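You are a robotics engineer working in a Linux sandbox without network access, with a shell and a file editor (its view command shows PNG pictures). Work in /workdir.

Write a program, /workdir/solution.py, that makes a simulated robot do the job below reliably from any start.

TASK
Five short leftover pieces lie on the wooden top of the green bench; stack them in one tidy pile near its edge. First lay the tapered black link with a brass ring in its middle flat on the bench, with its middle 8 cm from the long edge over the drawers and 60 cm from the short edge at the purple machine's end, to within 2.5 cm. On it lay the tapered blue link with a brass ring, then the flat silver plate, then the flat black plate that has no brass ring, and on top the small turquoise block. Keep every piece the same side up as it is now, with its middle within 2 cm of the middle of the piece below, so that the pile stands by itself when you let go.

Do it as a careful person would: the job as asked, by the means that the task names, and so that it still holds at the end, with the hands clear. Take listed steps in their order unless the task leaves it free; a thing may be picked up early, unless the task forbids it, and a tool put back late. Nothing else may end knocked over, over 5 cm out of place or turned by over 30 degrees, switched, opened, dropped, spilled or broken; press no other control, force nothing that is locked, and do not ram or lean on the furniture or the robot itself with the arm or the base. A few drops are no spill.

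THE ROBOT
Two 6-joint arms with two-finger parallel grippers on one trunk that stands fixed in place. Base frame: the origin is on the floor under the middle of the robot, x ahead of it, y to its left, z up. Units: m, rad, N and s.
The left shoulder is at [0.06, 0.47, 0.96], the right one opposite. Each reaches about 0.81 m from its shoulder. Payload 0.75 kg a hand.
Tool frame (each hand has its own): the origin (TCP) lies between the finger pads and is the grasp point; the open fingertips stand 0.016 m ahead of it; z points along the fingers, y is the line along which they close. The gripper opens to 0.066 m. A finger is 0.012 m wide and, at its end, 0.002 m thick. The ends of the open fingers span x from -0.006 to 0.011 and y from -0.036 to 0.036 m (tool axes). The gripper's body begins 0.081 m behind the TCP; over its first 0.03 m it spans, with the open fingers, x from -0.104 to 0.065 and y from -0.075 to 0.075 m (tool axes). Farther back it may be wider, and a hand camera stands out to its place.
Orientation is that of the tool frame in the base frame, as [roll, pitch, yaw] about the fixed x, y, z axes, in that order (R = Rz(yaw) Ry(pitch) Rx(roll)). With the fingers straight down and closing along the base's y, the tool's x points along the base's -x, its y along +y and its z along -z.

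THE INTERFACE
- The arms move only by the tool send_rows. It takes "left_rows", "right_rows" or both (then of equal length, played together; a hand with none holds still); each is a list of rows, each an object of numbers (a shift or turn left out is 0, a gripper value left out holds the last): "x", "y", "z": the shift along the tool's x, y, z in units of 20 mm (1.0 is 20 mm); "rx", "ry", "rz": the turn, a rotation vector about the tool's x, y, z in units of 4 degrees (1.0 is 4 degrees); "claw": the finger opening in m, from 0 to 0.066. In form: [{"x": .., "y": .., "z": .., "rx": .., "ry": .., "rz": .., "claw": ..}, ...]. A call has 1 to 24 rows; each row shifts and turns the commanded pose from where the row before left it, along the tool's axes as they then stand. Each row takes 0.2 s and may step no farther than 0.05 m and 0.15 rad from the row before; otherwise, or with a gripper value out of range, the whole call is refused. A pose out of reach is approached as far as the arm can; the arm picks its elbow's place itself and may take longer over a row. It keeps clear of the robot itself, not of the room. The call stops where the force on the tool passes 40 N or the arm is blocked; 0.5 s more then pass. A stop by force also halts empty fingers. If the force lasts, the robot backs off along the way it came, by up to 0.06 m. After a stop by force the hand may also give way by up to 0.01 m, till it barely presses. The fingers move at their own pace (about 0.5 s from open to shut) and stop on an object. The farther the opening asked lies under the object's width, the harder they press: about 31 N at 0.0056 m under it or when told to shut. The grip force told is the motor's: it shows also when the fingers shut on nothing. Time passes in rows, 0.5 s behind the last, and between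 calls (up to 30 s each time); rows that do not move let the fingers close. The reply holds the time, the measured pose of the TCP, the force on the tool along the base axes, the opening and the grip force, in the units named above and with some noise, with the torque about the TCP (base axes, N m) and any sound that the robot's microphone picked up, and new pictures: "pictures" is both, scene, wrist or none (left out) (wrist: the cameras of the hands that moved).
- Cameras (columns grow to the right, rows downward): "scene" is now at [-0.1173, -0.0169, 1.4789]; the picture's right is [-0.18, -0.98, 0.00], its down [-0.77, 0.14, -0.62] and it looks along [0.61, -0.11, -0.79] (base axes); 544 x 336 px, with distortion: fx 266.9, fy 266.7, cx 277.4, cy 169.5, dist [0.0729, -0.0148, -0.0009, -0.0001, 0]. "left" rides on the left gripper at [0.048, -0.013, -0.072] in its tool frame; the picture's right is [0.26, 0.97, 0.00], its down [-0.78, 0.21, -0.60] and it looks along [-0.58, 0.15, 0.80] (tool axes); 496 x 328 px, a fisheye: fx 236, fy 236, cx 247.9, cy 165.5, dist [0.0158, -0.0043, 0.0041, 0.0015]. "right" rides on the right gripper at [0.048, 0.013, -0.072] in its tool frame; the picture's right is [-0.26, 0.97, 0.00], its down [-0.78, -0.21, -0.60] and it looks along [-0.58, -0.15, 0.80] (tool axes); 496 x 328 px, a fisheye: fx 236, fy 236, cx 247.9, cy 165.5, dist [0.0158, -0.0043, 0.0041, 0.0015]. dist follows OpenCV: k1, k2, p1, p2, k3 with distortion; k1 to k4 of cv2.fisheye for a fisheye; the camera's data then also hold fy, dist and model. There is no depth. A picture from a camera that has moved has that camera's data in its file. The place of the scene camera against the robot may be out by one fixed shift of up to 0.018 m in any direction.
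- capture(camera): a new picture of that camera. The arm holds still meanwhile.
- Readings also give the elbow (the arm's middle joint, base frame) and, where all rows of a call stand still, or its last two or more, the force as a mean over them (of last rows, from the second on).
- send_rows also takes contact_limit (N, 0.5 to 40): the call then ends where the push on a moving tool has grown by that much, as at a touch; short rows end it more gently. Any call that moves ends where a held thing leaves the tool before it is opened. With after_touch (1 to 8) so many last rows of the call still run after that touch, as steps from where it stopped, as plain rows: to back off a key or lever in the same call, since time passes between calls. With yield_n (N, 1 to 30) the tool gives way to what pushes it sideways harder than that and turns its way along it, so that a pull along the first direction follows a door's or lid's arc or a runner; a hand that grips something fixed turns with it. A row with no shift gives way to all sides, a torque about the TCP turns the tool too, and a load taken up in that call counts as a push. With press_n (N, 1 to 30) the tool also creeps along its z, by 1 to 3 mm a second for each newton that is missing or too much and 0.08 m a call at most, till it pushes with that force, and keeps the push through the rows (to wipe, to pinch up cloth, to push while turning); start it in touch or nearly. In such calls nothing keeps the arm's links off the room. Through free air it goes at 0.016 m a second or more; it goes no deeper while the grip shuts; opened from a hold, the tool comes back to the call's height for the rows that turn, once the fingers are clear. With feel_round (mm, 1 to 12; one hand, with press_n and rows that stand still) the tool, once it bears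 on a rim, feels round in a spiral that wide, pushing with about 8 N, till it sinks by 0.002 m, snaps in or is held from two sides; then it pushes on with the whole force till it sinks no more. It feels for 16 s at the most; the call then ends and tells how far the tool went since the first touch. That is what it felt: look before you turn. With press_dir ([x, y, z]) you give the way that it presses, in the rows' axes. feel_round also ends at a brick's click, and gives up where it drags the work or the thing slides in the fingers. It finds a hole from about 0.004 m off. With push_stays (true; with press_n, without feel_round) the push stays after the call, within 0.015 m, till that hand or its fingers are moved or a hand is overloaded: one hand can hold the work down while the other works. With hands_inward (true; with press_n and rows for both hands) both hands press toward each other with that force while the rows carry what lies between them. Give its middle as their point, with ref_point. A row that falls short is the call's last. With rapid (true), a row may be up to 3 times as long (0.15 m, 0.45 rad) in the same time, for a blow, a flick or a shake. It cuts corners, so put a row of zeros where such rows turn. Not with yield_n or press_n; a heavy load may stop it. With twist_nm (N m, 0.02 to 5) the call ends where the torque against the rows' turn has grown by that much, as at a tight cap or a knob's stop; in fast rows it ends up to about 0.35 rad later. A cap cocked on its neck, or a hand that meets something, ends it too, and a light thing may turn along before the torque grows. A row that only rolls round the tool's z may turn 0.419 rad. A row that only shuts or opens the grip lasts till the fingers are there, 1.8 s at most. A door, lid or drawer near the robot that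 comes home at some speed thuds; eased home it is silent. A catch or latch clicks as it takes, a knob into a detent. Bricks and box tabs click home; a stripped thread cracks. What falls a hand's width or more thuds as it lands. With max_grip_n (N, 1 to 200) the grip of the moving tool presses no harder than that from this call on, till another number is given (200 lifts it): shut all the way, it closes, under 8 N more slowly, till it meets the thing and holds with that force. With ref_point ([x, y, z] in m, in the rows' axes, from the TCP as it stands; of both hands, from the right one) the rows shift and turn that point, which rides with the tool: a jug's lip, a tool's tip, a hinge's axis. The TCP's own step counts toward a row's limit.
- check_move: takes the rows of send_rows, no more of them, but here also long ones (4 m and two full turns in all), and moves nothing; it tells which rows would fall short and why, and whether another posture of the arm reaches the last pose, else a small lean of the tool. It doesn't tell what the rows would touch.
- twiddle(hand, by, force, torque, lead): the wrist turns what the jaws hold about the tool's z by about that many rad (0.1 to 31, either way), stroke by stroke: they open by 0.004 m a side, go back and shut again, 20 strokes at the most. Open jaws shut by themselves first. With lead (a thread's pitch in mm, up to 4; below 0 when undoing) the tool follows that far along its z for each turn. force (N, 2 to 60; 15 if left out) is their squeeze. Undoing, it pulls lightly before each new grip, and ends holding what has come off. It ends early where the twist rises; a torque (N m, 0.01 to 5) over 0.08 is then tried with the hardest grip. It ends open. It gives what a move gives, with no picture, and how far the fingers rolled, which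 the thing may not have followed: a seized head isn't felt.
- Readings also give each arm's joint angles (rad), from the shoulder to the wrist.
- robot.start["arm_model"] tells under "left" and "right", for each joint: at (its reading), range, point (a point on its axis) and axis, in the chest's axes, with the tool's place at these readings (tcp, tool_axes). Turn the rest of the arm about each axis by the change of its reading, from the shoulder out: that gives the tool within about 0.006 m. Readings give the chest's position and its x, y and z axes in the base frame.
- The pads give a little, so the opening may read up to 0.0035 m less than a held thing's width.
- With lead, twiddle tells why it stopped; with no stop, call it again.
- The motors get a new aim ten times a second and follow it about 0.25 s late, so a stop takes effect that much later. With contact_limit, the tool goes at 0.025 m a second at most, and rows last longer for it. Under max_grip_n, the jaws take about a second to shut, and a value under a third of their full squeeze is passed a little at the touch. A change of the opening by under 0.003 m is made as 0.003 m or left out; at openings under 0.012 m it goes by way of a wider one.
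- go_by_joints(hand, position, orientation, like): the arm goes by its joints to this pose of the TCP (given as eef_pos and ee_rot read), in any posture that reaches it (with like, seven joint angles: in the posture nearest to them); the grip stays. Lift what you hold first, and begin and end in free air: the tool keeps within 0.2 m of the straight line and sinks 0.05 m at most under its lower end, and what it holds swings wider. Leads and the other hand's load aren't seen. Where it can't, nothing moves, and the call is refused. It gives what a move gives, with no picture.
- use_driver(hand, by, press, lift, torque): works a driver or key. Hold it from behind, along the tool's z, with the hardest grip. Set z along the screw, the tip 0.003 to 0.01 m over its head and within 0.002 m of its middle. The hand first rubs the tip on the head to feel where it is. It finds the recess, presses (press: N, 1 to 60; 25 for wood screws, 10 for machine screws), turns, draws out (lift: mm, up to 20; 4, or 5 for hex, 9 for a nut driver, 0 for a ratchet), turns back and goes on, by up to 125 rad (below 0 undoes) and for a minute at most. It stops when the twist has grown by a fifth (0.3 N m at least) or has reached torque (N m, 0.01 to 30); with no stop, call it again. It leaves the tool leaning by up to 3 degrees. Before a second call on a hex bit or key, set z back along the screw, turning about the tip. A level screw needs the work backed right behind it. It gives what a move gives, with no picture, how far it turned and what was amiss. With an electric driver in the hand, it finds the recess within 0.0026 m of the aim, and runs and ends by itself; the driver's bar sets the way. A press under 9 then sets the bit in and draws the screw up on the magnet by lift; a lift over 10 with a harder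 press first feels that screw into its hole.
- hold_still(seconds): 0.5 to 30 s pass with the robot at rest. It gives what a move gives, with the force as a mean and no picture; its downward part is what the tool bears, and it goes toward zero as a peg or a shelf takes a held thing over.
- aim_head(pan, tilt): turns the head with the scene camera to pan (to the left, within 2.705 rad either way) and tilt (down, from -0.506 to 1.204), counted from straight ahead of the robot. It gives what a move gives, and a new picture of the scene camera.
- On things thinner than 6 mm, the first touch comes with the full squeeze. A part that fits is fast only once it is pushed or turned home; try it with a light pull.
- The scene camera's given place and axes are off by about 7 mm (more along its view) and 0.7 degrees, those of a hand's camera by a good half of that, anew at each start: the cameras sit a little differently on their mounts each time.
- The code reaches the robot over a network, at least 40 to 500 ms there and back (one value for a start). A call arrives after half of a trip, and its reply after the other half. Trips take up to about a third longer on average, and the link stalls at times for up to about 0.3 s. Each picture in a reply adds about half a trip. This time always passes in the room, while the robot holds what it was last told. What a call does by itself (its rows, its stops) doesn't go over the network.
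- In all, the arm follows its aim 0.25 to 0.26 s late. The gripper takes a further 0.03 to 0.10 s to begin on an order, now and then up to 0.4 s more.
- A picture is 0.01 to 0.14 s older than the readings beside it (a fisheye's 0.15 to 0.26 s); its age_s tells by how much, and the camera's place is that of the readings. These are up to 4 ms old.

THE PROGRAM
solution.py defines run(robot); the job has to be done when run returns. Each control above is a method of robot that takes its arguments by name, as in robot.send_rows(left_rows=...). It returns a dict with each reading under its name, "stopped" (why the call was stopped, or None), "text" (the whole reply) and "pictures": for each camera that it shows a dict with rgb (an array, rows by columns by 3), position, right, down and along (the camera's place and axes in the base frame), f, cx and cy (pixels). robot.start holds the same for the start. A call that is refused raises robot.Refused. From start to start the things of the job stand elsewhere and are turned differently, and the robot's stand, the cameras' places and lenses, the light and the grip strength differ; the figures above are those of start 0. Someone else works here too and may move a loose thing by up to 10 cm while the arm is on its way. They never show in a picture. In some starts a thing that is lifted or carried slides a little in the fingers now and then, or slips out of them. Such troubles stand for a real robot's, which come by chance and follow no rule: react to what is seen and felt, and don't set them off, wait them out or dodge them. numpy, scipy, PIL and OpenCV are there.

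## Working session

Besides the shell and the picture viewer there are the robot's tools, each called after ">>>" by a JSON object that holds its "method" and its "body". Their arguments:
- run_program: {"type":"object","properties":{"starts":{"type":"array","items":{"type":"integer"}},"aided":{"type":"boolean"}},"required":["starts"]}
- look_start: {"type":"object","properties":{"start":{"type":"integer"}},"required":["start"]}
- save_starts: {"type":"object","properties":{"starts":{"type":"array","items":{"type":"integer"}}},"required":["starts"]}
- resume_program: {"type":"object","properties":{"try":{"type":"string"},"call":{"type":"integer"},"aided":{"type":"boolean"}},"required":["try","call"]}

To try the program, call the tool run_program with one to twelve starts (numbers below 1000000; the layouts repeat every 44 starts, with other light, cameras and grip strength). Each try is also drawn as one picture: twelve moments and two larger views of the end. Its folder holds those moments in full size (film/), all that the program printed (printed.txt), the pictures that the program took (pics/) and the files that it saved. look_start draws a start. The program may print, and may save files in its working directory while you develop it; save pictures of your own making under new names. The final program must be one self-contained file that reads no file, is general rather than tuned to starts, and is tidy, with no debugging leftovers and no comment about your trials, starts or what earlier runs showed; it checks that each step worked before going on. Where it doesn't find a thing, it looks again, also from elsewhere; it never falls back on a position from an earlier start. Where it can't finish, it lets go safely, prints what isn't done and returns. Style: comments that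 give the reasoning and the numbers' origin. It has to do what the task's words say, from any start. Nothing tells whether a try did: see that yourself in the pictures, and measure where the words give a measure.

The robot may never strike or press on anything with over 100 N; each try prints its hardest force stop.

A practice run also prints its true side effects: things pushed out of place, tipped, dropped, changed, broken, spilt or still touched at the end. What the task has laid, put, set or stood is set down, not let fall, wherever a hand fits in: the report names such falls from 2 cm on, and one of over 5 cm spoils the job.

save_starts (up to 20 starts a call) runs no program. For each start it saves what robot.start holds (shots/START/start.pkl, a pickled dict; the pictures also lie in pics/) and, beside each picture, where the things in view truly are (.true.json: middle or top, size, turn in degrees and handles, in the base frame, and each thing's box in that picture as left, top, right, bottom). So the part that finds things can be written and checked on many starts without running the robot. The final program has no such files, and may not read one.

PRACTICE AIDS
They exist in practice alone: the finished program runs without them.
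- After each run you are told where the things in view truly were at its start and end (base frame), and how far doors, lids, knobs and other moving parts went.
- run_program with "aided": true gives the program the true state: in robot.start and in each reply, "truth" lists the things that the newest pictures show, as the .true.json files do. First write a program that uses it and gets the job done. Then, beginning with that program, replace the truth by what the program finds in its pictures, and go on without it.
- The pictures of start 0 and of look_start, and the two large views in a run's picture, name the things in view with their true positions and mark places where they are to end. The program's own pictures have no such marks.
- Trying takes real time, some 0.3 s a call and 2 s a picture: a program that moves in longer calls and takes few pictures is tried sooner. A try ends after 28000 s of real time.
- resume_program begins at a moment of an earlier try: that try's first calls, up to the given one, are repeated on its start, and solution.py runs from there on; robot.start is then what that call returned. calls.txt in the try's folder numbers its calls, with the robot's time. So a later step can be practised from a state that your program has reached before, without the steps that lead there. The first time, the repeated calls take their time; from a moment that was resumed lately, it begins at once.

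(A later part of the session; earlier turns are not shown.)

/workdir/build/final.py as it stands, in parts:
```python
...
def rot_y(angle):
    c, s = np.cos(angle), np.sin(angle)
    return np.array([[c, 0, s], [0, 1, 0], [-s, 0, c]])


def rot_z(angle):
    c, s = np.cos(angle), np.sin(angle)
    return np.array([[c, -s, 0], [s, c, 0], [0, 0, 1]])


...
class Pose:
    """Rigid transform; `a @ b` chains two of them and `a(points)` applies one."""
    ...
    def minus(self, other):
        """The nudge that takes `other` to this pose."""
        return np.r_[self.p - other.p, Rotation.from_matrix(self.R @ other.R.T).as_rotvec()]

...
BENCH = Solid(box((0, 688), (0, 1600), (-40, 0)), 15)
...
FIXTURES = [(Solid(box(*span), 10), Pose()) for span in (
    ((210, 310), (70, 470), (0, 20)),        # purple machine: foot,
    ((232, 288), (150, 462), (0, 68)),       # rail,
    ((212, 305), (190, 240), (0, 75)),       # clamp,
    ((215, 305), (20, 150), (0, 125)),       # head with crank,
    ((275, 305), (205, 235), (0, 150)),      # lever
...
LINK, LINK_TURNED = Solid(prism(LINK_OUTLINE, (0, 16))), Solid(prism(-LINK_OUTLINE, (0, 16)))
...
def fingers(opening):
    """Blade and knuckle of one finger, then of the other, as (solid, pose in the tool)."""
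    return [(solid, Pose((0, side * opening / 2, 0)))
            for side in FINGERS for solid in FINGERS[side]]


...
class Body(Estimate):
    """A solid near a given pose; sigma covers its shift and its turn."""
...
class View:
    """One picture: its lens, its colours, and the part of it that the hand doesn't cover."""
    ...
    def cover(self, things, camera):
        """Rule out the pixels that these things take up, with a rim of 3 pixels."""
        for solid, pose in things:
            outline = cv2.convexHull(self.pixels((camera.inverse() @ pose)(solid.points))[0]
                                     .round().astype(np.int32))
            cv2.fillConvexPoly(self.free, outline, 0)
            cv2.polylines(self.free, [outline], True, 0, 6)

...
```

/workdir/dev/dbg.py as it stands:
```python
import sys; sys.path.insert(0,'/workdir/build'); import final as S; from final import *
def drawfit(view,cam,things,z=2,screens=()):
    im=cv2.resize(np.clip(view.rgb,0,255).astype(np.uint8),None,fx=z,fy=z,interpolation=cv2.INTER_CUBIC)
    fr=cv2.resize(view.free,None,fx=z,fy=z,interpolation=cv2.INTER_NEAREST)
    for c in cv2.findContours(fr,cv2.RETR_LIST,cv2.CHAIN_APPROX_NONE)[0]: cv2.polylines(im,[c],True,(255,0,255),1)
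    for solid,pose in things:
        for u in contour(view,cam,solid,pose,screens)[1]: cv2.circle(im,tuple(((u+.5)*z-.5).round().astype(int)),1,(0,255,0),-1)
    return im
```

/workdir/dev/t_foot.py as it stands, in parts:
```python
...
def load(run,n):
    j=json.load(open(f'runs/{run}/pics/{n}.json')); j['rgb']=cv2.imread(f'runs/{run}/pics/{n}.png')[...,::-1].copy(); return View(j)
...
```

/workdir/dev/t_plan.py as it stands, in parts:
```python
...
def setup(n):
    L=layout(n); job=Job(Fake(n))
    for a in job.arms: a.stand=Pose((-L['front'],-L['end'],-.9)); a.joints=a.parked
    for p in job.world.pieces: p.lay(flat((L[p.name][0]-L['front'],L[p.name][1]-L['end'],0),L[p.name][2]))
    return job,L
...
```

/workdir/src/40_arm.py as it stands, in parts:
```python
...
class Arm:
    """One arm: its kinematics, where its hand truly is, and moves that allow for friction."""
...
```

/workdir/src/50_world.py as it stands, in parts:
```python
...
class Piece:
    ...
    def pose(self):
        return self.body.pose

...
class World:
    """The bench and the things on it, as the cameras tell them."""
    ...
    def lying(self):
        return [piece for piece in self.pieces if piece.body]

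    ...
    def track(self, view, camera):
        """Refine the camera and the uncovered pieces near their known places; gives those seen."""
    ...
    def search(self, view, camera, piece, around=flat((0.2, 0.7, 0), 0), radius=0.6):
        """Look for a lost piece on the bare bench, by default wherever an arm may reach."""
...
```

>>> {"method": "run_program", "body": {"starts": [0,1,5], "aided": true}}

```text
start 0: the program ran to its end; ended at 1407 s after 758 calls; force stops 0; side effects: tension meter was pushed out of place; picture: runs/010_start0/film.png
truly, at the start (base frame, m): rocker link middle [0.523, -0.029, 0.908], turned 90.0 degrees; wheel bench middle [0.694, 0.2, 0.45], turned -90.0 degrees; rocker link middle [0.531, 0.23, 0.908], turned 90.0 degrees; brake adapter middle [0.428, -0.197, 0.905], turned 90.0 degrees; brake adapter middle [0.499, 0.4, 0.905], turned -180.0 degrees; hose block middle [0.553, 0.083, 0.91], turned 90.0 degrees; spoke threader crank middle [0.6, -0.553, 0.944], turned to 0.0 degrees (shut 0.0, open 360.0); thread rolling die middle [0.615, -0.454, 0.962], turned to 0.0 degrees (shut 0.0, open 360.0); spoke clamp jaw middle [0.572, -0.38, 0.965], slid to 0.0 (shut 0.0, open 0.034); spoke clamp lever middle [0.64, -0.38, 1.002], turned to 0.0 degrees (shut 0.0, open 60.0); spoke tension meter middle [0.45, 0.597, 0.91], turned -90.0 degrees; gauge needle middle [0.772, 0.095, 1.07], turned to 135.0 degrees (shut 0.0, open 270.0); rotor feeler middle [0.764, 0.075, 0.995], slid to 0.0 (shut 0.0, open 0.02)
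truly, at the end (base frame, m): rocker link middle [0.428, 0.005, 0.908], turned 87.0 degrees; wheel bench middle [0.694, 0.2, 0.45], turned -90.0 degrees; rocker link middle [0.425, 0.004, 0.924], turned 89.0 degrees; brake adapter middle [0.428, -0.146, 0.905], turned 91.0 degrees; brake adapter middle [0.428, -0.146, 0.915], turned -89.0 degrees; hose block middle [0.512, 0.104, 0.91], turned 90.0 degrees; red spoke key middle [0.45, 0.7, 0.904], turned -70.0 degrees; spoke tension meter middle [0.496, 0.573, 0.91], turned -87.0 degrees; rim feeler middle [0.638, 0.78, 1.09], slid to 0.0 (shut 0.0, open 0.02); spoke threader crank middle [0.6, -0.553, 0.944], turned to 0.0 degrees (shut 0.0, open 360.0)
truly, parts that move: spoke threader crank turns from 0 (shut) to 360 (open) degrees: 0 at the start, 0 to 0 on the way, 0 at the end; thread rolling die turns from 0 (shut) to 360 (open) degrees: 0 at the start, 0 to 0 on the way, 0 at the end; spoke clamp jaw slides from 0 (shut) to 34 (open) mm: 0 at the start, 0 to 0 on the way, 0 at the end; spoke clamp lever turns from 0 (shut) to 60 (open) degrees: 0 at the start, 0 to 0 on the way, 0 at the end; gauge needle turns from 0 (shut) to 270 (open) degrees: 135 at the start, 135 to 135 on the way, 135 at the end; rotor feeler slides from 0 (shut) to 20 (open) mm: 0 at the start, 0 to 0 on the way, 0 at the end; rim feeler slides from 0 (shut) to 20 (open) mm: 0 at the start, 0 to 0 on the way, 0 at the end; rotor on the gauge turns from 0 (shut) to 360 (open) degrees: 0 at the start, 0 to 0 on the way, 0 at the end
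Setback: the black link isn't where it was
Setback: the turquoise block doesn't come to rest at its place
Setback: the black plate doesn't come to rest at its place
Setback: the fingers missed the blue link
Setback: the fingers missed the blue link
Stopped: there is no way to bring the silver plate to the pile
Not in the pile: silver plate, black plate, turquoise block

start 1: the program ran to its end; ended at 1498 s after 761 calls; force stops 4, the hardest at 40 N; side effects: tension meter was pushed out of place; picture: runs/010_start1/film.png
truly, at the start (base frame, m): rocker link middle [0.313, -0.097, 0.908], turned 90.0 degrees; wheel bench middle [0.644, 0.2, 0.45], turned -90.0 degrees; rocker link middle [0.34, 0.185, 0.908], turned 90.0 degrees; brake adapter middle [0.483, -0.25, 0.905], turned 90.0 degrees; brake adapter middle [0.56, 0.288, 0.905], turned -180.0 degrees; hose block middle [0.605, 0.116, 0.91], turned 90.0 degrees; spoke clamp jaw middle [0.522, -0.38, 0.965], slid to 0.0 (shut 0.0, open 0.034); spoke clamp lever middle [0.59, -0.38, 1.002], turned to 0.0 degrees (shut 0.0, open 60.0)
truly, at the end (base frame, m): rocker link middle [0.38, -0.001, 0.908], turned 87.0 degrees; wheel bench middle [0.644, 0.2, 0.45], turned -90.0 degrees; rocker link middle [0.381, -0.004, 0.924], turned 87.0 degrees; brake adapter middle [0.38, -0.004, 0.937], turned 86.0 degrees; brake adapter middle [0.379, -0.004, 0.947], turned 84.0 degrees; hose block middle [0.458, -0.094, 0.91], turned 89.0 degrees; red spoke key middle [0.4, 0.7, 0.904], turned -70.0 degrees; rim feeler middle [0.588, 0.78, 1.09], slid to 0.0 (shut 0.0, open 0.02); spoke threader crank middle [0.55, -0.553, 0.944], turned to 0.0 degrees (shut 0.0, open 360.0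); thread rolling die middle [0.564, -0.454, 0.962], turned to 0.0 degrees (shut 0.0, open 360.0)
truly, parts that move: spoke clamp jaw slides from 0 (shut) to 34 (open) mm: 0 at the start, 0 to 0 on the way, 0 at the end; spoke clamp lever turns from 0 (shut) to 60 (open) degrees: 0 at the start, 0 to 0 on the way, 0 at the end; spoke threader crank turns from 0 (shut) to 360 (open) degrees: 0 at the start, 0 to 0 on the way, 0 at the end; rim feeler slides from 0 (shut) to 20 (open) mm: 0 at the start, 0 to 0 on the way, 0 at the end; thread rolling die turns from 0 (shut) to 360 (open) degrees: 0 at the start, 0 to 0 on the way, 0 at the end; wheel bench upper right drawer slides from 0 (shut) to 380 (open) mm: 0 at the start, 0 to 0 on the way, 0 at the end; rotor feeler slides from 0 (shut) to 20 (open) mm: 0 at the start, 0 to 0 on the way, 0 at the end; wheel bench lower right drawer slides from 0 (shut) to 380 (open) mm: 0 at the start, 0 to 0 on the way, 0 at the end
Setback: the silver plate isn't where it was
Setback: stopped in row 3 (left hand): the force on the tool passed its limit at 40 N (the readings are from after the stop); the commanded pose is now the measured one
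Setback: stopped in row 3 (left hand): the force on the tool passed its limit at 40 N (the readings are from after the stop); the commanded pose is now the measured one
Setback: the turquoise block doesn't come to rest at its place
Setback: the fingers missed the blue link
Setback: the fingers missed the blue link
Setback: the fingers missed the blue link
Setback: the fingers missed the blue link
Setback: the fingers missed the blue link
Setback: the fingers missed the blue link
Setback: the blue link isn't where it was
Setback: the fingers missed the blue link
Setback: the fingers missed the blue link
Setback: the fingers missed the blue link
Setback: the blue link isn't where it was
Setback: the blue link isn't where it was
Not in the pile: blue link, silver plate, black plate, turquoise block

start 5: the program ran to its end; ended at 572 s after 342 calls; force stops 0; side effects: none; picture: runs/010_start5/film.png
truly, at the start (base frame, m): rocker link middle [0.484, 0.04, 0.908], turned 90.0 degrees; wheel bench middle [0.694, 0.3, 0.45], turned -90.0 degrees; rocker link middle [0.413, 0.225, 0.908], turned 90.0 degrees; brake adapter middle [0.536, -0.135, 0.905], turned 90.0 degrees; brake adapter middle [0.531, 0.295, 0.905], turned -180.0 degrees; hose block middle [0.549, 0.166, 0.91], turned 90.0 degrees; spoke clamp jaw middle [0.572, -0.28, 0.965], slid to 0.0 (shut 0.0, open 0.034); spoke clamp lever middle [0.64, -0.28, 1.002], turned to 0.0 degrees (shut 0.0, open 60.0)
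truly, at the end (base frame, m): rocker link middle [0.431, 0.104, 0.908], turned 89.0 degrees; wheel bench middle [0.694, 0.3, 0.45], turned -90.0 degrees; rocker link middle [0.431, 0.102, 0.924], turned 89.0 degrees; brake adapter middle [0.432, 0.101, 0.937], turned 90.0 degrees; brake adapter middle [0.433, 0.101, 0.947], turned 89.0 degrees; hose block middle [0.434, 0.1, 0.962], turned 89.0 degrees; spoke tension meter middle [0.45, 0.647, 0.91], turned -90.0 degrees; red spoke key middle [0.45, 0.8, 0.904], turned -70.0 degrees
truly, parts that move: spoke clamp jaw slides from 0 (shut) to 34 (open) mm: 0 at the start, 0 to 0 on the way, 0 at the end; spoke clamp lever turns from 0 (shut) to 60 (open) degrees: 0 at the start, 0 to 0 on the way, 0 at the end; spoke threader crank turns from 0 (shut) to 360 (open) degrees: 0 at the start, 0 to 0 on the way, 0 at the end; rotor feeler slides from 0 (shut) to 20 (open) mm: 0 at the start, 0 to 0 on the way, 0 at the end; rotor on the gauge turns from 0 (shut) to 360 (open) degrees: 0 at the start, 0 to 0 on the way, 0 at the end; wheel bench upper right drawer slides from 0 (shut) to 380 (open) mm: 0 at the start, 0 to 0 on the way, 0 at the end; wheel bench lower right drawer slides from 0 (shut) to 380 (open) mm: 0 at the start, 0 to 0 on the way, 0 at the end; wheel bench upper left drawer slides from 0 (shut) to 380 (open) mm: 0 at the start, 0 to 0 on the way, 0 at the end
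Setback: the black link doesn't come to rest at its place
Setback: the right hand is held up
The pile stands.
```

```bash
cd /workdir; cat > dev/brief.sh <<'EOF'
#!/bin/sh
# usage: brief.sh RUN [N lines]
grep "PICK\|SLIDE\|SETBACK\|STRAY\|STOPPED\|TEXT\|REFUSED\|Traceback\|Error\|head strains" /workdir/runs/$1/log.txt | cut -c1-${3:-130} | head -${2:-30}
EOF
chmod +x dev/brief.sh; for r in 0 1 5; do echo == $r; dev/brief.sh 010_start$r 22; done
```

```text
== 0
  1 TEXT left joints allow a turn about the tool's z of: [3.665, -2.269] None
  7 TEXT right joints allow a turn about the tool's z of: [3.491, -2.443] None
 15 PICK black link right lean 35 skew 0 aside 0 q [0.63 1.05 0.61 0.54 1.15 2.05]
 22 SETBACK in pick the black link isn't where it was
 31 PICK black link right lean 22 skew 0 aside 0 q [0.57 0.88 0.87 0.33 1.21 2.09]
 67 PICK blue link left lean 22 skew 0 aside 0 q [-0.31 0.70 1.17 -0.40 1.17 -1.76]
110 PICK silver plate right lean 30 skew 0 aside 0 q [0.41 0.48 1.56 0.61 1.00 1.65]
150 PICK black plate left lean 22 skew 0 aside 0 q [-0.11 0.82 0.96 -0.09 1.71 -0.16]
189 PICK turquoise block left lean 40 skew 0 aside 0 q [-0.46 0.99 0.76 -0.72 1.11 -1.84]
232 STRAY black plate [77.2 595.8 0.0]
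232 PICK turquoise block left lean 30 skew 10 aside 0 q [-0.77 0.79 0.90 -0.39 1.03 -2.45]
283 SETBACK in put the turquoise block doesn't come to rest at its place
312 SETBACK in put the turquoise block doesn't come to rest at its place
327 PICK black plate right lean 22 skew 0 aside 7 q [0.79 0.89 0.84 0.27 1.17 2.38]
378 SETBACK in put the black plate doesn't come to rest at its place
409 SETBACK in put the black plate doesn't come to rest at its place
425 PICK blue link left lean 22 skew 0 aside 0 q [0.56 0.36 1.68 -0.41 1.39 -0.99]
440 SETBACK in pick the fingers missed the blue link
447 PICK blue link left lean -22 skew 0 aside 0 q [0.54 0.48 1.48 -0.39 1.38 2.14]
464 SETBACK in pick the fingers missed the blue link
471 SLIDE[-0.0 -25.0 0.0] blue link left lean -0 skew 0 aside 0 q [0.35 0.37 1.58 -0.05 1.16 -1.31]
491 SLIDE[52.0 -30.0 0.0] blue link right lean 30 skew 0 aside 0 q [1.00 0.91 0.71 -0.45 1.26 -2.11]
== 1
  1 TEXT left joints allow a turn about the tool's z of: [4.014, -1.92] None
  8 TEXT right joints allow a turn about the tool's z of: [1.92, -4.014] None
 17 PICK black link right lean 12 skew 0 aside 0 q [0.93 0.48 1.49 0.15 1.01 2.44]
 55 PICK blue link left lean 12 skew 0 aside 0 q [-0.70 0.31 1.74 -0.19 0.97 -2.17]
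 98 SLIDE[-25.0 0.0 0.0] silver plate right lean 0 skew 0 aside 0 q [0.49 0.65 1.19 -0.03 1.28 0.47]
105 SETBACK in slide the silver plate isn't where it was
112 PICK silver plate right lean 12 skew 0 aside 0 q [0.29 0.41 1.60 0.19 1.04 1.76]
155 PICK black plate left lean -22 skew 0 aside 0 q [-0.43 0.62 1.32 0.25 0.86 -0.59]
194 PICK turquoise block left lean -45 skew 0 aside 4 q [-0.39 1.19 0.44 -0.72 1.27 1.28]
219 STOPPED stopped in row 3 (left hand): the force on the tool passed its limit at 40 N (the readings are from after the 
219 SETBACK in _send stopped in row 3 (left hand): the force on the tool passed its limit at 40 N (the readings are from after the
224 STOPPED stopped in row 3 (left hand): the force on the tool passed its limit at 40 N (the readings are from after the 
224 SETBACK in _send stopped in row 3 (left hand): the force on the tool passed its limit at 40 N (the readings are from after the
234 TEXT stops so far: 2, the hardest at 40 N None
235 PICK turquoise block left lean -45 skew 0 aside 0 q [-0.41 1.11 0.57 -0.73 1.21 1.31]
256 STOPPED stopped in row 3 (left hand): the force on the tool passed its limit at 40 N (the readings are from after the 
256 SETBACK in _send stopped in row 3 (left hand): the force on the tool passed its limit at 40 N (the readings are from after the
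261 STOPPED stopped in row 4 (left hand): the force on the tool passed its limit at 40 N (the readings are from after the 
261 SETBACK in _send stopped in row 4 (left hand): the force on the tool passed its limit at 40 N (the readings are from after the
271 TEXT stops so far: 4, the hardest at 40 N None
272 PICK turquoise block left lean 40 skew 0 aside 0 q [-0.45 1.09 0.58 -0.63 1.21 -1.91]
318 STRAY black plate [79.2 589.2 0.0]
== 5
  1 TEXT left joints allow a turn about the tool's z of: [3.84, -2.094] None
  7 TEXT right joints allow a turn about the tool's z of: [1.92, -4.014] None
 16 PICK black link left lean 22 skew 0 aside 0 q [-0.68 0.95 0.73 -0.32 1.23 -2.17]
 63 SETBACK in put the black link doesn't come to rest at its place
 80 PICK black link left lean 0 skew 0 aside 0 q [-0.27 0.39 1.62 -0.06 1.12 -1.80]
113 PICK blue link left lean -0 skew 0 aside 0 q [-0.58 0.49 1.46 -0.05 1.17 -2.10]
153 SLIDE[-25.0 0.0 0.0] silver plate right lean 22 skew 0 aside 0 q [0.71 0.84 0.91 -0.28 1.11 -2.33]
174 PICK silver plate right lean -45 skew 0 aside 7 q [0.41 0.72 1.31 0.88 0.93 -1.63]
201 SETBACK in settle the right hand is held up
226 PICK silver plate left lean -30 skew 0 aside 0 q [-0.83 0.95 0.77 -0.44 1.03 0.92]
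264 PICK black plate left lean -0 skew 0 aside 0 q [-0.34 0.76 1.02 -0.05 1.36 -0.33]
303 PICK turquoise block left lean 22 skew 0 aside 0 q [-0.42 0.91 0.80 -0.42 1.28 -1.86]
```

```bash
cd /workdir; awk '($1>=194 && $1<=224)' runs/010_start1/log.txt | cut -c1-230; echo; awk '($1>=34 && $1<=63) || ($1>=190 && $1<=201)' runs/010_start5/log.txt | cut -c1-230
```

```text
194 SURVEY blal[79 598 0] 87 err[-1.5 -1.5 0.0] 0.2 | blul[78 596 16] 87^ err[-2.6 0.1 -0.4] -0.2 | silp[78 597 32] 87^ err[-1.6 1.5 -0.4] 0.2 | blap[77 596 42] -93^ err[-1.3 0.4 -0.2] -0.4 | turb[304 716 -0] 90 err[-0.9 -0.0 -0.0
194 PICK turquoise block left lean -45 skew 0 aside 4 q [-0.39 1.19 0.44 -0.72 1.27 1.28]
195   grip 50 -> 49.6 hand [-69.5 1304.9 231.4]
200 look l hand[305 802 89] moved[2.0 -0.8 -1.3][-0.1 0.0 -0.1] strain[0] :: turb[304 716 -0] 90 err[-1.3 0.0 -0.0] 0.2
201   settle n1 first [-1 -0 -1] miss [-0.8 -0.2 -0.8] lag [-27 -8 -9 -3]
202 look l hand[298 756 53] moved[-0.1 0.1 0.1][0.1 -0.0 0.1] strain[0] :: turb[304 716 -0] 90 err[-0.9 0.2 -0.0] -0.1
208   settle n6 first [-2 2 -2] miss [-0.8 0.4 -4.2] lag [-35 -24 -7 -2]
210 look l hand[301 720 21] moved[0.2 -0.1 -0.6][-0.1 0.0 -0.0] strain[0] :: turb[304 716 -0] 90 err[-1.0 0.2 -0.0] 0.5
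213   settle n3 first [1 -0 -3] miss [1.1 -0.6 -0.3] lag [-43 -11 -12 -3]
214   grip 0 -> 28.9 hand [301.2 721.2 20.9]
215 PUT skew 0
216   load state [-4.2 0.1 0.1] [0.7 -4.2 0.4] open 28.9  LOAD[301.1 713.8 34.7] tilt[-3.9 0.1] err[-0.8 -2.5 -0.3] 0.4 TILT1
216 look l hand[301 722 53] moved[-0.2 -0.2 0.1][-0.0 0.0 -0.0] strain[0] LOAD[300.9 713.6 34.8] tilt[-3.9 0.1] err[-1.0 -2.7 -0.2] 0.4 TILT1 :: 
218   settle n2 first [-4 1 11] miss [-5.0 1.6 2.1] lag [-38 -3 -8 -7]
219 STOPPED stopped in row 3 (left hand): the force on the tool passed its limit at 40 N (the readings are from after the 
219 SETBACK in _send stopped in row 3 (left hand): the force on the tool passed its limit at 40 N (the readings are from after the stop); the commanded pose is now the measured one
219 PUT skew 0
220   load state [-2.9 0.2 0.5] [0.4 -1.5 0.5] open 28.9  LOAD[284.3 706.3 46.2] tilt[3.1 0.3] err[-0.7 -2.2 -1.8] 0.3 TILT5
220 look l hand[284 712 66] moved[-0.3 -0.1 -0.1][0.0 0.1 -0.0] strain[0] LOAD[284.0 706.2 46.0] tilt[3.1 0.4] err[-1.0 -2.3 -2.0] 0.2 TILT5 :: 
224 STOPPED stopped in row 3 (left hand): the force on the tool passed its limit at 40 N (the readings are from after the 
224 SETBACK in _send stopped in row 3 (left hand): the force on the tool passed its limit at 40 N (the readings are from after the stop); the commanded pose is now the measured one

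 34   settle n2 first [0 -2 1] miss [-0.6 -0.7 -0.1] lag [-48 -14 -8 -3]
 35   grip 0 -> 34.9 hand [131.1 541.9 19.2]
 36 PUT skew 0
 37   load state [-0.2 0.0 -0.0] [0.4 -0.2 0.3] open 34.9  LOAD[129.6 538.8 29.0] tilt[0.4 -0.2] err[-1.4 -2.2 0.0] -0.6
 37 look l hand[130 542 49] moved[-0.2 -0.2 0.3][-0.0 -0.0 -0.0] strain[0] LOAD[129.4 538.6 29.3] tilt[0.4 -0.2] err[-1.6 -2.4 0.3] -0.6 :: 
 38   settle n1 first [-0 -1 2] miss [-0.1 -0.9 1.6] lag [-48 -18 -8 -3]
 39   carried to [80 600 0] 90
 40   load state [-0.2 0.1 -0.0] [0.4 -0.4 0.3] open 34.9  LOAD[79.5 599.2 34.1] tilt[-0.1 -0.5] err[-2.6 -2.8 0.1] 0.1 TILT1
 40 look l hand[83 601 61] moved[3.5 -1.7 8.0][-0.9 -1.2 0.4] strain[2] LOAD[83.4 597.2 42.1] tilt[-1.0 -1.7] err[1.2 -4.6 8.1] 0.5 TILT1 :: blul[61 724 -0] 90 err[-1.5 -0.7 -0.0] 0.4
 44   settle n4 first [-0 -0 2] miss [0.4 0.6 1.2] lag [-43 -18 -4 -5]
 47   touch miss [3.2 -3.5 7.7] F [-5.7, 5.0, 5.0]
 48   load state [-0.2 0.1 -0.7] [0.4 -0.6 0.4] open 34.9  LOAD[83.6 596.3 8.5] tilt[-1.1 -1.2] err[1.5 -4.5 8.5] 0.0
 51   settle n2 first [2 -1 1] miss [1.1 0.6 0.5] lag [-46 -16 -5 3]
 54   touch miss [2.0 -1.6 7.9] F [8.8, -5.1, 10.4]
 55   load state [-0.2 -0.0 -1.2] [0.8 -1.2 0.6] open 34.9  LOAD[82.3 598.1 8.5] tilt[-1.1 -1.3] err[1.1 -4.7 8.5] 0.3
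 58   settle n2 first [-1 2 -0] miss [-0.5 1.0 -0.5] lag [-43 -19 -4 -3]
 61   touch miss [2.7 -3.9 8.2] F [-12.2, 8.1, 4.3]
 62   load state [-0.3 -0.0 -1.4] [1.2 -1.6 0.7] open 35.3  LOAD[83.2 595.8 8.4] tilt[-1.0 -1.3] err[1.0 -5.1 8.4] 0.1
 63 SETBACK in put the black link doesn't come to rest at its place
 63 PUT skew 0
190   settle n1 first [0 0 -2] miss [0.1 0.3 -2.1] lag [-50 -11 -3 -0]
191   carried to [38 602 32] 89
192   load state [-1.8 -0.4 -0.7] [1.7 -3.1 0.8] open 39.6  LOAD[38.0 602.1 58.9] tilt[2.5 -0.3] err[-1.0 -2.2 -2.1] -0.9
192 look r hand[37 591 78] moved[-1.2 -0.2 4.3][0.6 0.0 0.2] strain[0] LOAD[36.9 602.0 63.3] tilt[3.1 -0.3] err[-2.2 -2.3 2.3] -0.7 :: blul[78 601 16] 89^ err[-2.3 -2.0 -0.1] -0.1 | turb[197 665 -0] 87 err[-2.1 -0.7 -0.0] -2.6
193   settle n1 first [1 0 -1] miss [0.8 0.4 -1.2] lag [-50 -11 -10 -0]
194   settle n1 first [-1 -0 -1] miss [-0.9 -0.4 -1.0] lag [-50 -11 -11 -0]
195   load state [-0.5 -0.3 0.9] [1.1 -0.4 0.7] open 39.6  LOAD[77.4 600.4 59.0] tilt[-2.8 0.3] err[-2.6 -1.3 0.0] -0.4 TILT3
201 SETBACK in settle the right hand is held up
201 PUT skew 0
```

```bash
cd /workdir; cat > dev/a_lag.py <<'EOF'
import pickle,glob,sys,numpy as np
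np.set_printoptions(precision=1,suppress=True,linewidth=200)
S=[]
for f in sorted(glob.glob('runs/01*_start*/log.pkl')):
    for s in pickle.load(open(f,'rb'))[0]:
        if 'after' in s: s['run']=f.split('/')[1]; S.append(s)
print(len(S))
el=np.array([s['after'][2] for s in S]); F=np.array([np.linalg.norm(s['F']) for s in S])
for lo,hi in ((0,.3),(.3,.4),(.4,.5),(.5,.6),(.6,.8),(.8,1.1),(1.1,1.6),(1.6,3)):
    m=(el>=lo)&(el<hi)
    if m.any(): print('elbow',lo,hi,m.sum(),np.percentile(F[m],[50,90,100]))
# lag by travel
for j,name in ((1,'shoulder'),(2,'elbow')):
  for sign in (-1,1):
    rows=[]
    for s in S:
        d=s['after'][j]-s['before'][j]; P=np.r_[s['command'][j],s['path'][:,j]]; last=np.diff(P); last=last[np.abs(last)>1e-6]
        if len(last) and np.sign(last[-1])==sign and np.sign(d)==sign and abs(d)>.002 and s['z']>.03:
            q=s['after']; reach=.3*np.sin(q[1])+.3*np.sin(q[1]+q[2]) if j==1 else .3*np.sin(q[1]+q[2])
            rows.append((abs(d),reach,(s['path'][-1][j]-q[j])*1e3,s['load'],abs(last[-1])))
    R=np.array(rows); print(name,sign,len(R))
    for lo,hi in ((0,.01),(.01,.03),(.03,.08),(.08,.2),(.2,3)):
        out=[]
        for a,b in (((0,.35),(.35,.45),(.45,.52),(.52,.7)) if j==1 else ((0,.25),(.25,.28),(.28,.31))):
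            m=(R[:,0]>=lo)&(R[:,0]<hi)&(R[:,1]>=a)&(R[:,1]<b)
            out.append('%3d %6.1f+-%4.1f'%(m.sum(),R[m,2].mean(),R[m,2].std()) if m.sum()>1 else ' '*16)
        print('   travel %.2f-%.2f'%(lo,hi),' | '.join(out))
EOF
python3 dev/a_lag.py
```

```text
1659
elbow 0 0.3 22 [27.5 32.2 35.9]
elbow 0.3 0.4 9 [29.5 34.9 35.8]
elbow 0.4 0.5 37 [27.5 35.6 38.8]
elbow 0.5 0.6 51 [28.  32.9 36.6]
elbow 0.6 0.8 257 [22.2 30.7 36. ]
elbow 0.8 1.1 437 [11.  25.7 30.7]
elbow 1.1 1.6 798 [ 9.1 18.2 32.7]
elbow 1.6 3 48 [ 8.7 16.6 23.3]
shoulder -1 233
   travel 0.00-0.01                  |   6  -39.5+- 3.4 |  15  -48.7+- 3.0 |  11  -51.7+- 4.7
   travel 0.01-0.03  30  -20.8+- 3.7 |  12  -39.6+- 3.6 |  22  -47.7+- 5.4 |  14  -51.6+- 5.9
   travel 0.03-0.08   3  -26.0+- 8.9 |  17  -34.5+- 8.5 |  17  -48.0+- 3.4 |   7  -58.3+-14.4
   travel 0.08-0.20                  |   3  -44.4+- 4.1 |   7  -46.8+- 2.8 |   3  -52.1+- 4.6
   travel 0.20-3.00  58  -26.7+- 9.7 |   4  -44.2+- 5.7 |   4  -45.2+- 4.8 |                 
shoulder 1 414
   travel 0.00-0.01  20   -2.4+- 4.1 |  19    0.2+- 4.9 |  34   -3.6+- 4.4 |  24   -5.0+- 7.6
   travel 0.01-0.03  36   -3.2+- 4.9 |  50   -2.4+- 3.3 |  44   -4.5+- 3.2 |  23   -5.7+- 3.7
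   travel 0.03-0.08   9   -4.1+- 2.7 |  19    0.3+- 6.1 |  25   -2.6+- 7.3 |  25   -4.4+- 6.4
   travel 0.08-0.20                  |   9   -4.9+- 5.7 |   2    9.6+-12.2 |  11   -8.3+- 4.4
   travel 0.20-3.00                  |  24   -0.7+- 3.7 |  25   -2.5+- 5.0 |  14   -5.8+- 6.9
elbow -1 311
   travel 0.00-0.01                  |   4  -11.5+- 1.9 |  57  -15.2+- 7.5
   travel 0.01-0.03                  |   2  -13.0+- 0.3 |  80  -12.0+- 6.9
   travel 0.03-0.08                  |                  |  28  -15.7+-10.7
   travel 0.08-0.20                  |                  |  30  -16.9+- 9.5
   travel 0.20-3.00                  |  17  -21.7+-21.7 |  93  -17.0+-12.0
elbow 1 435
   travel 0.00-0.01                  |   7    0.3+- 3.5 |  60    3.7+- 7.9
   travel 0.01-0.03                  |  14    3.0+- 3.8 | 108   -0.4+- 6.6
   travel 0.03-0.08                  |  17    3.3+- 4.3 |  76    0.6+- 7.0
   travel 0.08-0.20                  |                  |  49    1.6+- 6.0
   travel 0.20-3.00                  |                  | 103    3.0+- 7.6
```

```bash
cd /workdir; cat > /tmp/t.py <<'EOF'
import pickle,numpy as np
np.set_printoptions(precision=0,suppress=True,linewidth=200)
S=pickle.load(open('runs/010_start1/log.pkl','rb'))[0]
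for s in S:
    if 213<=s['call']<=232 or 254<=s['call']<=262:
        a=s.get('after')
        print(s['call']+1,len(s['path']),'z%.0f'%(s['z']*1e3),'q',s['before'][1:3]*1e3,'lag',(s['command']-s['before'])[:3]*1e3,'-> cmd',s['path'][-1][1:3]*1e3,'lag',None if a is None else (s['path'][-1]-a)[:3]*1e3,s.get('F'))
EOF
python3 /tmp/t.py
cat > dev/a_lag2.py <<'EOF'
import pickle,glob,sys,numpy as np
from scipy.optimize import least_squares
np.set_printoptions(precision=1,suppress=True,linewidth=200)
for f in sorted(glob.glob('runs/%s_start*/log.pkl'%sys.argv[1])):
  S=pickle.load(open(f,'rb'))[0]
  n=next((i for i,s in enumerate(S) if 'after' not in s),len(S)); S=S[:n]
  out=[]
  for j in (1,2):
    for sign in (-1,1):
      rows=[]
      for s in S:
        d=s['after'][j]-s['before'][j]; last=np.diff(np.r_[s['command'][j],s['path'][:,j]]); last=last[np.abs(last)>1e-6]
        if len(last) and np.sign(last[-1])==sign and np.sign(d)==sign and abs(d)>.003 and s['z']>.03:
            q=s['after']; rows.append((1,np.sin(q[1]),np.sin(q[1]+q[2]),(s['path'][-1][j]-q[j])*1e3))
      R=np.array(rows); X=R[:,:3] if j==1 else R[:,[0,2]]
      if j==1: X=np.c_[R[:,0],R[:,1]+R[:,2]]
      r=least_squares(lambda p:X@p-R[:,3],np.zeros(X.shape[1]),loss='soft_l1',f_scale=3); out.append('%s mad %.1f'%(r.x,np.median(np.abs(r.fun))))
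  print(f.split('/')[1],' | '.join(out))
EOF
python3 dev/a_lag2.py 010
```

```text
214 3 z19 q [1160.  481.] lag [ -4. -44. -11.] -> cmd [1116.  470.] lag [ -3. -43.  -3.] [18.4, -6.5, -1.6]
215 6 z21 q [1159.  473.] lag [ -3. -43.  -3.] -> cmd [1112.  368.] lag [ -3. -44.  -4.] [-16.8, 6.6, -8.3]
216 2 z52 q [1156.  372.] lag [ -3. -44.  -4.] -> cmd [1112.  368.] lag [ -3. -47.   4.] [-11.0, 3.9, -7.2]
217 2 z53 q [1159.  364.] lag [ -3. -47.   4.] -> cmd [1131.  244.] lag [ -4. -35.   9.] [-25.7, 10.8, -6.2]
218 2 z79 q [1166.  235.] lag [ -4. -35.   9.] -> cmd [1162.  247.] lag [-3. -6. -8.] [7.3, -1.9, 6.5]
219 10 z70 q [1168.  255.] lag [-3. -6. -8.] -> cmd [ 654. 1012.] lag None None
220 2 z67 q [1110.  379.] lag [ -4. -38.  -7.] -> cmd [1072.  372.] lag [ -7. -48.  11.] [-30.8, 14.8, -5.9]
221 1 z66 q [1120.  361.] lag [ -7. -48.  11.] -> cmd [1042.  457.] lag [ -6. -79.  24.] [28.1, -12.3, 3.3]
222 3 z49 q [1120.  433.] lag [ -6. -79.  24.] -> cmd [1028.  471.] lag [-12. -92.  32.] [33.9, -12.8, 2.1]
223 3 z49 q [1120.  440.] lag [-12. -92.  32.] -> cmd [1018.  476.] lag [ -13. -101.   34.] [35.5, -14.7, 1.2]
224 3 z48 q [1119.  442.] lag [ -13. -101.   34.] -> cmd [1018.  476.] lag None None
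225 1 z49 q [1112.  451.] lag [ -9. -61.  12.] -> cmd [1051.  470.] lag [ -8. -60.  14.] [19.0, -7.0, 4.6]
226 1 z49 q [1111.  456.] lag [ -8. -60.  14.] -> cmd [1051.  483.] lag [ -9. -58.  22.] [7.4, -3.8, 3.3]
227 1 z48 q [1110.  461.] lag [ -9. -58.  22.] -> cmd [1049.  473.] lag [ -9. -62.  14.] [-6.9, 3.0, -1.2]
228 3 z48 q [1111.  459.] lag [ -9. -62.  14.] -> cmd [1049.  473.] lag [ -9. -62.  14.] [5.7, -2.9, 2.0]
229 10 z48 q [1111.  459.] lag [ -9. -62.  14.] -> cmd [947. 484.] lag [ -4. -92.   4.] [-3.9, 0.8, -9.1]
230 4 z81 q [1039.  480.] lag [ -4. -92.   4.] -> cmd [956. 247.] lag [  -7. -108.   40.] [-4.1, -0.5, -8.8]
231 29 z146 q [1064.  207.] lag [  -7. -108.   40.] -> cmd [ -84. 1391.] lag [-12. -71.  26.] [12.0, -5.5, 9.0]
233 22 z275 q [ -13. 1365.] lag [-12. -71.  26.] -> cmd [ -83. 1390.] lag [ 47. -38.  12.] [9.8, 10.3, 11.2]
255 4 z49 q [1092.  508.] lag [ -2. -51. -20.] -> cmd [1149.  251.] lag [ -3.  -8. -18.] [-31.9, 15.2, -6.4]
256 9 z72 q [1157.  270.] lag [ -3.  -8. -18.] -> cmd [ 644. 1011.] lag None None
257 2 z70 q [1101.  379.] lag [ -4. -53.   1.] -> cmd [1048.  380.] lag [ -5. -55.   4.] [-32.1, 14.5, -6.3]
258 1 z70 q [1103.  376.] lag [ -5. -55.   4.] -> cmd [1005.  493.] lag [  -3. -100.   24.] [35.4, -15.9, 1.8]
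259 3 z47 q [1104.  469.] lag [  -3. -100.   24.] -> cmd [997. 504.] lag [  -6. -108.   12.] [24.6, -10.5, 2.7]
260 4 z40 q [1104.  492.] lag [  -6. -108.   12.] -> cmd [997. 473.] lag [  -6. -117.   14.] [10.4, -3.2, -3.0]
261 4 z45 q [1113.  459.] lag [  -6. -117.   14.] -> cmd [997. 503.] lag None None
262 1 z29 q [1115.  506.] lag [ -6. -61.  12.] -> cmd [1054.  523.] lag [ -6. -63.  21.] [12.8, -6.5, 4.2]
263 1 z29 q [1117.  502.] lag [ -6. -63.  21.] -> cmd [1056.  533.] lag [ -6. -62.  30.] [12.6, -4.2, 4.4]
010_start0 [  6.3 -32.2] mad 2.9 | [ 4.1 -5. ] mad 2.6 | [ 15.9 -31.1] mad 5.5 | [-31.5  32.9] mad 3.3
010_start1 [  6.4 -32.5] mad 4.9 | [-0.7 -1.9] mad 3.0 | [ 29.7 -47.5] mad 7.5 | [ 15.6 -15.7] mad 4.1
010_start5 [ 13.4 -37.7] mad 2.9 | [-1.9 -1.2] mad 2.5 | [ 22.3 -39.3] mad 5.1 | [ 35.6 -35.2] mad 3.5
```

```bash
cd /workdir; cat > dev/a_lag2.py <<'EOF'
import pickle,glob,sys,numpy as np
from scipy.optimize import least_squares
from dbg import *
np.set_printoptions(precision=1,suppress=True,linewidth=200)
D={}
for f in sorted(glob.glob('runs/%s_start*/log.pkl'%sys.argv[1])):
  S=pickle.load(open(f,'rb'))[0]
  n=next((i for i,s in enumerate(S) if 'after' not in s),len(S)); S=S[:n]
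  for j in range(6):
    for sign in (-1,1):
      for s in S:
        d=s['after'][j]-s['before'][j]; last=np.diff(np.r_[s['command'][j],s['path'][:,j]]); last=last[np.abs(last)>1e-6]
        if len(last) and np.sign(last[-1])==sign and np.sign(d)==sign and abs(d)>.003 and s['z']>.03:
            q=s['after']; tz=(rot_y(q[1]+q[2])@rot_z(q[3])@rot_y(q[4]))[:,2]
            D.setdefault((j,sign),[]).append((f+s['side'],1,np.sin(q[1]),np.sin(q[1]+q[2]),tz[0],s['load'],(s['path'][-1][j]-q[j])*1e3))
for (j,sign),rows in sorted(D.items()):
    g=np.array([r[0] for r in rows]); R=np.array([r[1:] for r in rows],float)
    X=R[:,:5] if j==1 else R[:,[0,2,3,4]] if j==2 else R[:,[0,3]]
    r=least_squares(lambda p:X@p-R[:,5],np.zeros(X.shape[1]),loss='soft_l1',f_scale=3)
    print(j,sign,len(R),r.x,'mad %.1f p95 %.1f'%(np.median(np.abs(r.fun)),np.percentile(np.abs(r.fun),95)),'per arm',np.array([np.median(-r.fun[g==k]) for k in sorted(set(g))]))
EOF
export PYTHONPATH=$PYTHONPATH:dev; python3 dev/a_lag2.py 010; python3 -c "
from t_plan import *
job,L=setup(0); a=job.arms[0]; print(a.upper,a.fore,a.wrist,a.parked)"
```

```text
0 -1 166 [-3.1 -0. ] mad 1.4 p95 5.9 per arm [ 0.2 -0.7 -1.1  1.3  0.3  2.9]
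0 1 123 [ 2.7 -0.9] mad 1.7 p95 5.8 per arm [-0.1 -0.4 -1.  -0.1  0.4  1.3]
1 -1 165 [-15.4 -31.4  -9.1  -5.9  -3.2] mad 2.6 p95 10.0 per arm [ 0.3 -1.7  0.1 -3.6  0.4  0.4]
1 1 278 [ 30.8   0.1 -34.4  -8.5   0.7] mad 2.5 p95 10.3 per arm [-0.8  2.2 -0.   0.2  0.5 -2.5]
2 -1 222 [  9.1 -24.    0.9  -3.6] mad 5.0 p95 18.6 per arm [-0.3  2.4 -2.2  0.6 -1.   3.7]
2 1 286 [ 9.4 -9.1  4.8 -0.9] mad 3.5 p95 11.7 per arm [ 0.5 -1.2 -0.8 -1.5  0.7  0. ]
3 -1 172 [-3.6  4.6] mad 2.7 p95 6.9 per arm [-1.5  2.6 -1.3  1.8  0.6  3. ]
3 1 183 [ 1.7 -1.8] mad 2.9 p95 8.2 per arm [-1.4  1.8 -1.6  0.7 -1.3  6.9]
4 -1 319 [-2.9 -8.7] mad 3.5 p95 11.2 per arm [ 0.3  0.5 -1.   1.2 -0.1  0.4]
4 1 193 [ 5.3 -5.2] mad 4.0 p95 12.5 per arm [-0.7  0.7  2.2  1.1  2.1 -3. ]
5 -1 203 [-4.1  4.7] mad 2.1 p95 7.4 per arm [ 0.8 -0.6 -0.3 -1.2  1.  -0.8]
5 1 199 [ 3.8 -4.7] mad 2.8 p95 7.6 per arm [-1.1  1.  -1.2  0.9 -0.3  3. ]
0.3058237564349768 0.3000520954767688 0.19981213676851564 [ 0.93 -0.02  1.38  0.    1.79  0.03]
```

```bash
cd /workdir; cat > dev/a_drift.py <<'EOF'
import pickle,glob,sys,re,numpy as np
np.set_printoptions(precision=1,suppress=True,linewidth=200)
num=lambda s:np.array(s.split(),float)
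rows=[]
for f in sorted(glob.glob('runs/%s_start*/log.pkl'%sys.argv[1])):
    snaps={s['call']:s for s in pickle.load(open(f,'rb'))[1] if s['arm']}
    last=None; pre=None
    for l in open(f.replace('.pkl','.txt')):
        c=int(l[:4]) if l[:4].strip().isdigit() else 0
        m=re.search(r'LOAD\[.*?\] tilt\[.*?\] err\[(.*?)\]',l)
        if 'PICK' in l or 'STRAY' in l and 0: last=None
        if not m: continue
        if 'load state' in l: pre=num(m.group(1))
        elif last is not None and c in snaps:
            q=snaps[c]['arm']['joints']; g=np.linalg.norm(q-last[1]); post=num(m.group(1))
            rows.append((g,*(pre-last[0]),*post,f.split('/')[1][9:],c,l.count('|')+(l.strip()[-2:]!='::')))
        if 'look' in l and c in snaps: last=(num(m.group(1)),snaps[c]['arm']['joints'])
for r in sorted(rows): print('gone %.2f drift %s after %s'%(r[0],np.array(r[1:4]),np.array(r[4:7])),*r[7:])
EOF
python3 dev/a_drift.py 010
```

```text
gone 0.02 drift [ 0.4 -0.3  0.5] after [ 2.  -4.5  1.9] 0 676 1
gone 0.03 drift [-0.1  0.2 -0.7] after [ 0.6 -3.4 -0.5] 0 710 1
gone 0.04 drift [ 0.2 -0.4  0.2] after [ 1.4 -3.4  1.1] 0 633 1
gone 0.04 drift [-0.2 -0.9  0. ] after [ 0.  -4.2  0.2] 0 742 1
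gone 0.05 drift [ 1.2 -0.1  0.2] after [  1.7  -1.  -12.1] 1 376 0
gone 0.08 drift [0.  0.1 0.7] after [ 3.7 -0.5 14. ] 5 64 1
gone 0.10 drift [0.5 1.  0.7] after [ -0.5   4.3 -15.9] 0 382 0
gone 0.13 drift [ 0.5 -0.8 -0.9] after [30.5 -6.8 -8.6] 0 287 0
gone 0.13 drift [ 0.3  0.5 -1.6] after [-1.  -2.3 -2. ] 1 220 0
gone 0.21 drift [-0.9 -0.6 -0.3] after [ -0.5   3.2 -16.1] 0 379 0
gone 0.22 drift [0.9 0.4 0.9] after [ 6.9 -0.7  2. ] 0 597 1
gone 0.24 drift [-0.4  0.5 -0.1] after [-0.2 -1.9 -2.4] 0 558 2
gone 0.24 drift [-0.7  0.3 -1.9] after [-0.7 -1.6 -1. ] 1 257 0
gone 0.29 drift [-0.3  0.6 -1.3] after [-0.   1.2  0.8] 5 202 2
gone 0.31 drift [-0.8  1.5 -1.3] after [27.8 -6.8 -6.8] 0 284 0
gone 0.33 drift [-0.4  2.2  0.9] after [-3.5  0.   2.2] 5 324 1
gone 0.33 drift [-2.1 -0.7 -0.4] after [  0.5  -0.9 -12.3] 1 373 0
gone 0.37 drift [-0.9  0.   1.4] after [-2.8 -1.2  0.3] 0 51 0
gone 0.58 drift [-0.3 -2.   2.1] after [ 1.6  1.  -7.8] 1 343 0
gone 0.58 drift [ 0.4  3.  -0.2] after [ 31.    0.4 -17. ] 0 253 1
gone 0.66 drift [-1.  -0.4 -0.2] after [ 1.2 -4.6  8.1] 5 40 1
gone 0.67 drift [ 1.1 -0.4  0.1] after [-2.1  0.8  0.1] 0 90 2
gone 0.77 drift [-1.5  1.6 -1.5] after [-2.6 -0.5  0.4] 5 244 2
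gone 0.90 drift [ 1.4  0.8 -1.5] after [-1.8 -1.2 -0.8] 5 131 2
gone 0.93 drift [ 1.   0.7 -0.6] after [0.  2.2 2.7] 1 39 0
gone 0.93 drift [-7.7  0.  -4.5] after [-2.4 -1.3  1. ] 5 67 1
gone 0.93 drift [ 3.4 -0.2  4. ] after [  0.5   4.4 -13.1] 0 348 0
gone 0.94 drift [-1.2  1.2 -0.9] after [ 2.8 -1.  -2.2] 0 215 1
gone 1.03 drift [ 2.8 -0.3  1.7] after [2.8 4.1 7.5] 5 205 0
gone 1.03 drift [ 1.3 -0.1 -2.6] after [-2.2 -2.3  2.3] 5 192 2
gone 1.03 drift [-2.4 -0.7  0.9] after [-2.5 -1.2  0.2] 0 133 1
gone 1.07 drift [-1.1 -1.9  0.3] after [-1.3  2.1  0.1] 1 75 2
gone 1.09 drift [ 3.9  0.1 -0.8] after [-0.  -4.6  4.6] 5 98 1
gone 1.17 drift [ 1.3  1.4 -3.5] after [ 2.2 -0.3  1.8] 1 134 1
gone 1.20 drift [-3.9 -5.2  0.7] after [-1.1 -2.8 -1.2] 5 284 2
gone 1.42 drift [-1.5  3.4 -1.8] after [0.3 4.4 0.3] 1 296 1
gone 1.64 drift [-3.4 -3.  -0.7] after [-1.7  0.1 -0.9] 1 175 1
gone 2.44 drift [-2.8  3.2 -0.8] after [-2.7 -0.1 -0.6] 0 169 1
```

```bash
cd /workdir; cat > dev/snap.py <<'EOF'
import pickle,glob,json; from dbg import *
np.set_printoptions(precision=1,suppress=True,linewidth=200)
class Fake: start=pickle.load(open('/workdir/shots/0/start.pkl','rb'))
_P={}
def picture(run,told):
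    if run not in _P: _P[run]=[(f,json.load(open(f))) for f in sorted(glob.glob(f'/workdir/runs/{run}/pics/*.json')) if 'true' not in f]
    return _P[run]
def snaps(run):
    S=pickle.load(open(f'/workdir/runs/{run}/log.pkl','rb'))[1]; P=picture(run,None); i=0; last=None
    for s in S:
        if not (last and last['call']==s['call'] and np.allclose(last['told'],s['told'],atol=1e-7)):
            ks=[k for k in list(range(i+1,len(P)))+list(range(i,-1,-1)) if np.abs(np.array(P[k][1]['position'])-s['told']).max()<1e-6]
            i=ks[0]
        s['file'],s['json']=P[i]; last=s
    return S
def restore(s):
    j=dict(s['json']); j['rgb']=cv2.imread(s['file'][:-4]+'png')[...,::-1].copy(); v=View(j)
    w=World(None); w.guess=Pose(*s['guess']); w.told=v.told; names={p.name:p for p in w.pieces}
    for p,r in zip(w.pieces,s['pieces']):
        if r:
            p.solid=LINK_TURNED if r[3] else p.solid; p.body=Body(p.solid,Pose(r[0],r[1])); p.body.cov=r[2]; p.under=names.get(r[4])
    arm=None; cam=w.head
    if s['arm']:
        a=s['arm']; arm=Arm(Fake,a['side']); arm.joints=a['joints']; arm.mount=Pose(*a['mount']); arm.stand=Pose(*a['stand']); arm.opening=a['opening']; cam=arm.camera
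        v.cover(fingers(arm.opening),arm.mount)
        if a['load']:
            n,t,p,R=a['load']; arm.load=Body(LINK_TURNED if t else names[n].solid,Pose(p,R)); arm.name=n; v.cover([(arm.load.solid,arm.load.pose)],arm.mount)
    cam.state,cam.cov=s['state'],s['cov']
    return w,v,cam,arm
KIND={'black link':'rocker link','blue link':'rocker link','silver plate':'brake adapter','black plate':'brake adapter','turquoise block':'hose block'}
def err(s,name,solid,pose):
    c=[np.array(t['centre'])-s['frame'] for t in s['truth'] or [] if t['name']==KIND[name]]
    if not c: return None
    mid=pose((0,0,solid.size[2]/2)); d=min((mid-t for t in c),key=np.linalg.norm)
    return d*1e3 if np.linalg.norm(d)<.1 else None
if __name__=='__main__':
    ims=[]
    for a in sys.argv[1:]:
        run,c=a.split(':'); s=[s for s in snaps(run) if s['call']==int(c)][0]; w,v,cam,arm=restore(s); p0=cam.pose
        seen=w.track(v,cam); print(a,[p.name for p in seen],cam.pose.minus(p0)*[1e3,1e3,1e3,57,57,57])
        th=[(p.solid,p.pose) for p in w.lying()]
        ims.append(drawfit(v,cam.pose,[(p.solid,p.pose) for p in seen]+[(BENCH,Pose())],1.6,FIXTURES+th))
    while len(ims)%2: ims.append(ims[0]*0)
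    cv2.imwrite('pics/a.png',np.vstack([np.hstack(ims[i:i+2]) for i in range(0,len(ims),2)])[...,::-1])
EOF
export PYTHONPATH=$PYTHONPATH:dev; python3 dev/snap.py 010_start5:40 010_start5:205 010_start5:98 010_start5:192
```

```text
010_start5:40 ['blue link'] [ 1.7  0.1  8.8 -0.9 -1.3  0.4]
010_start5:205 [] [ 0.7  2.7  3.7  0.6 -0.4  0.4]
010_start5:98 ['blue link'] [-2.  -3.1  6.9 -1.1 -0.4  0.4]
010_start5:192 ['blue link', 'turquoise block'] [-0.6 -0.3  3.4  0.6  0.   0.1]
```

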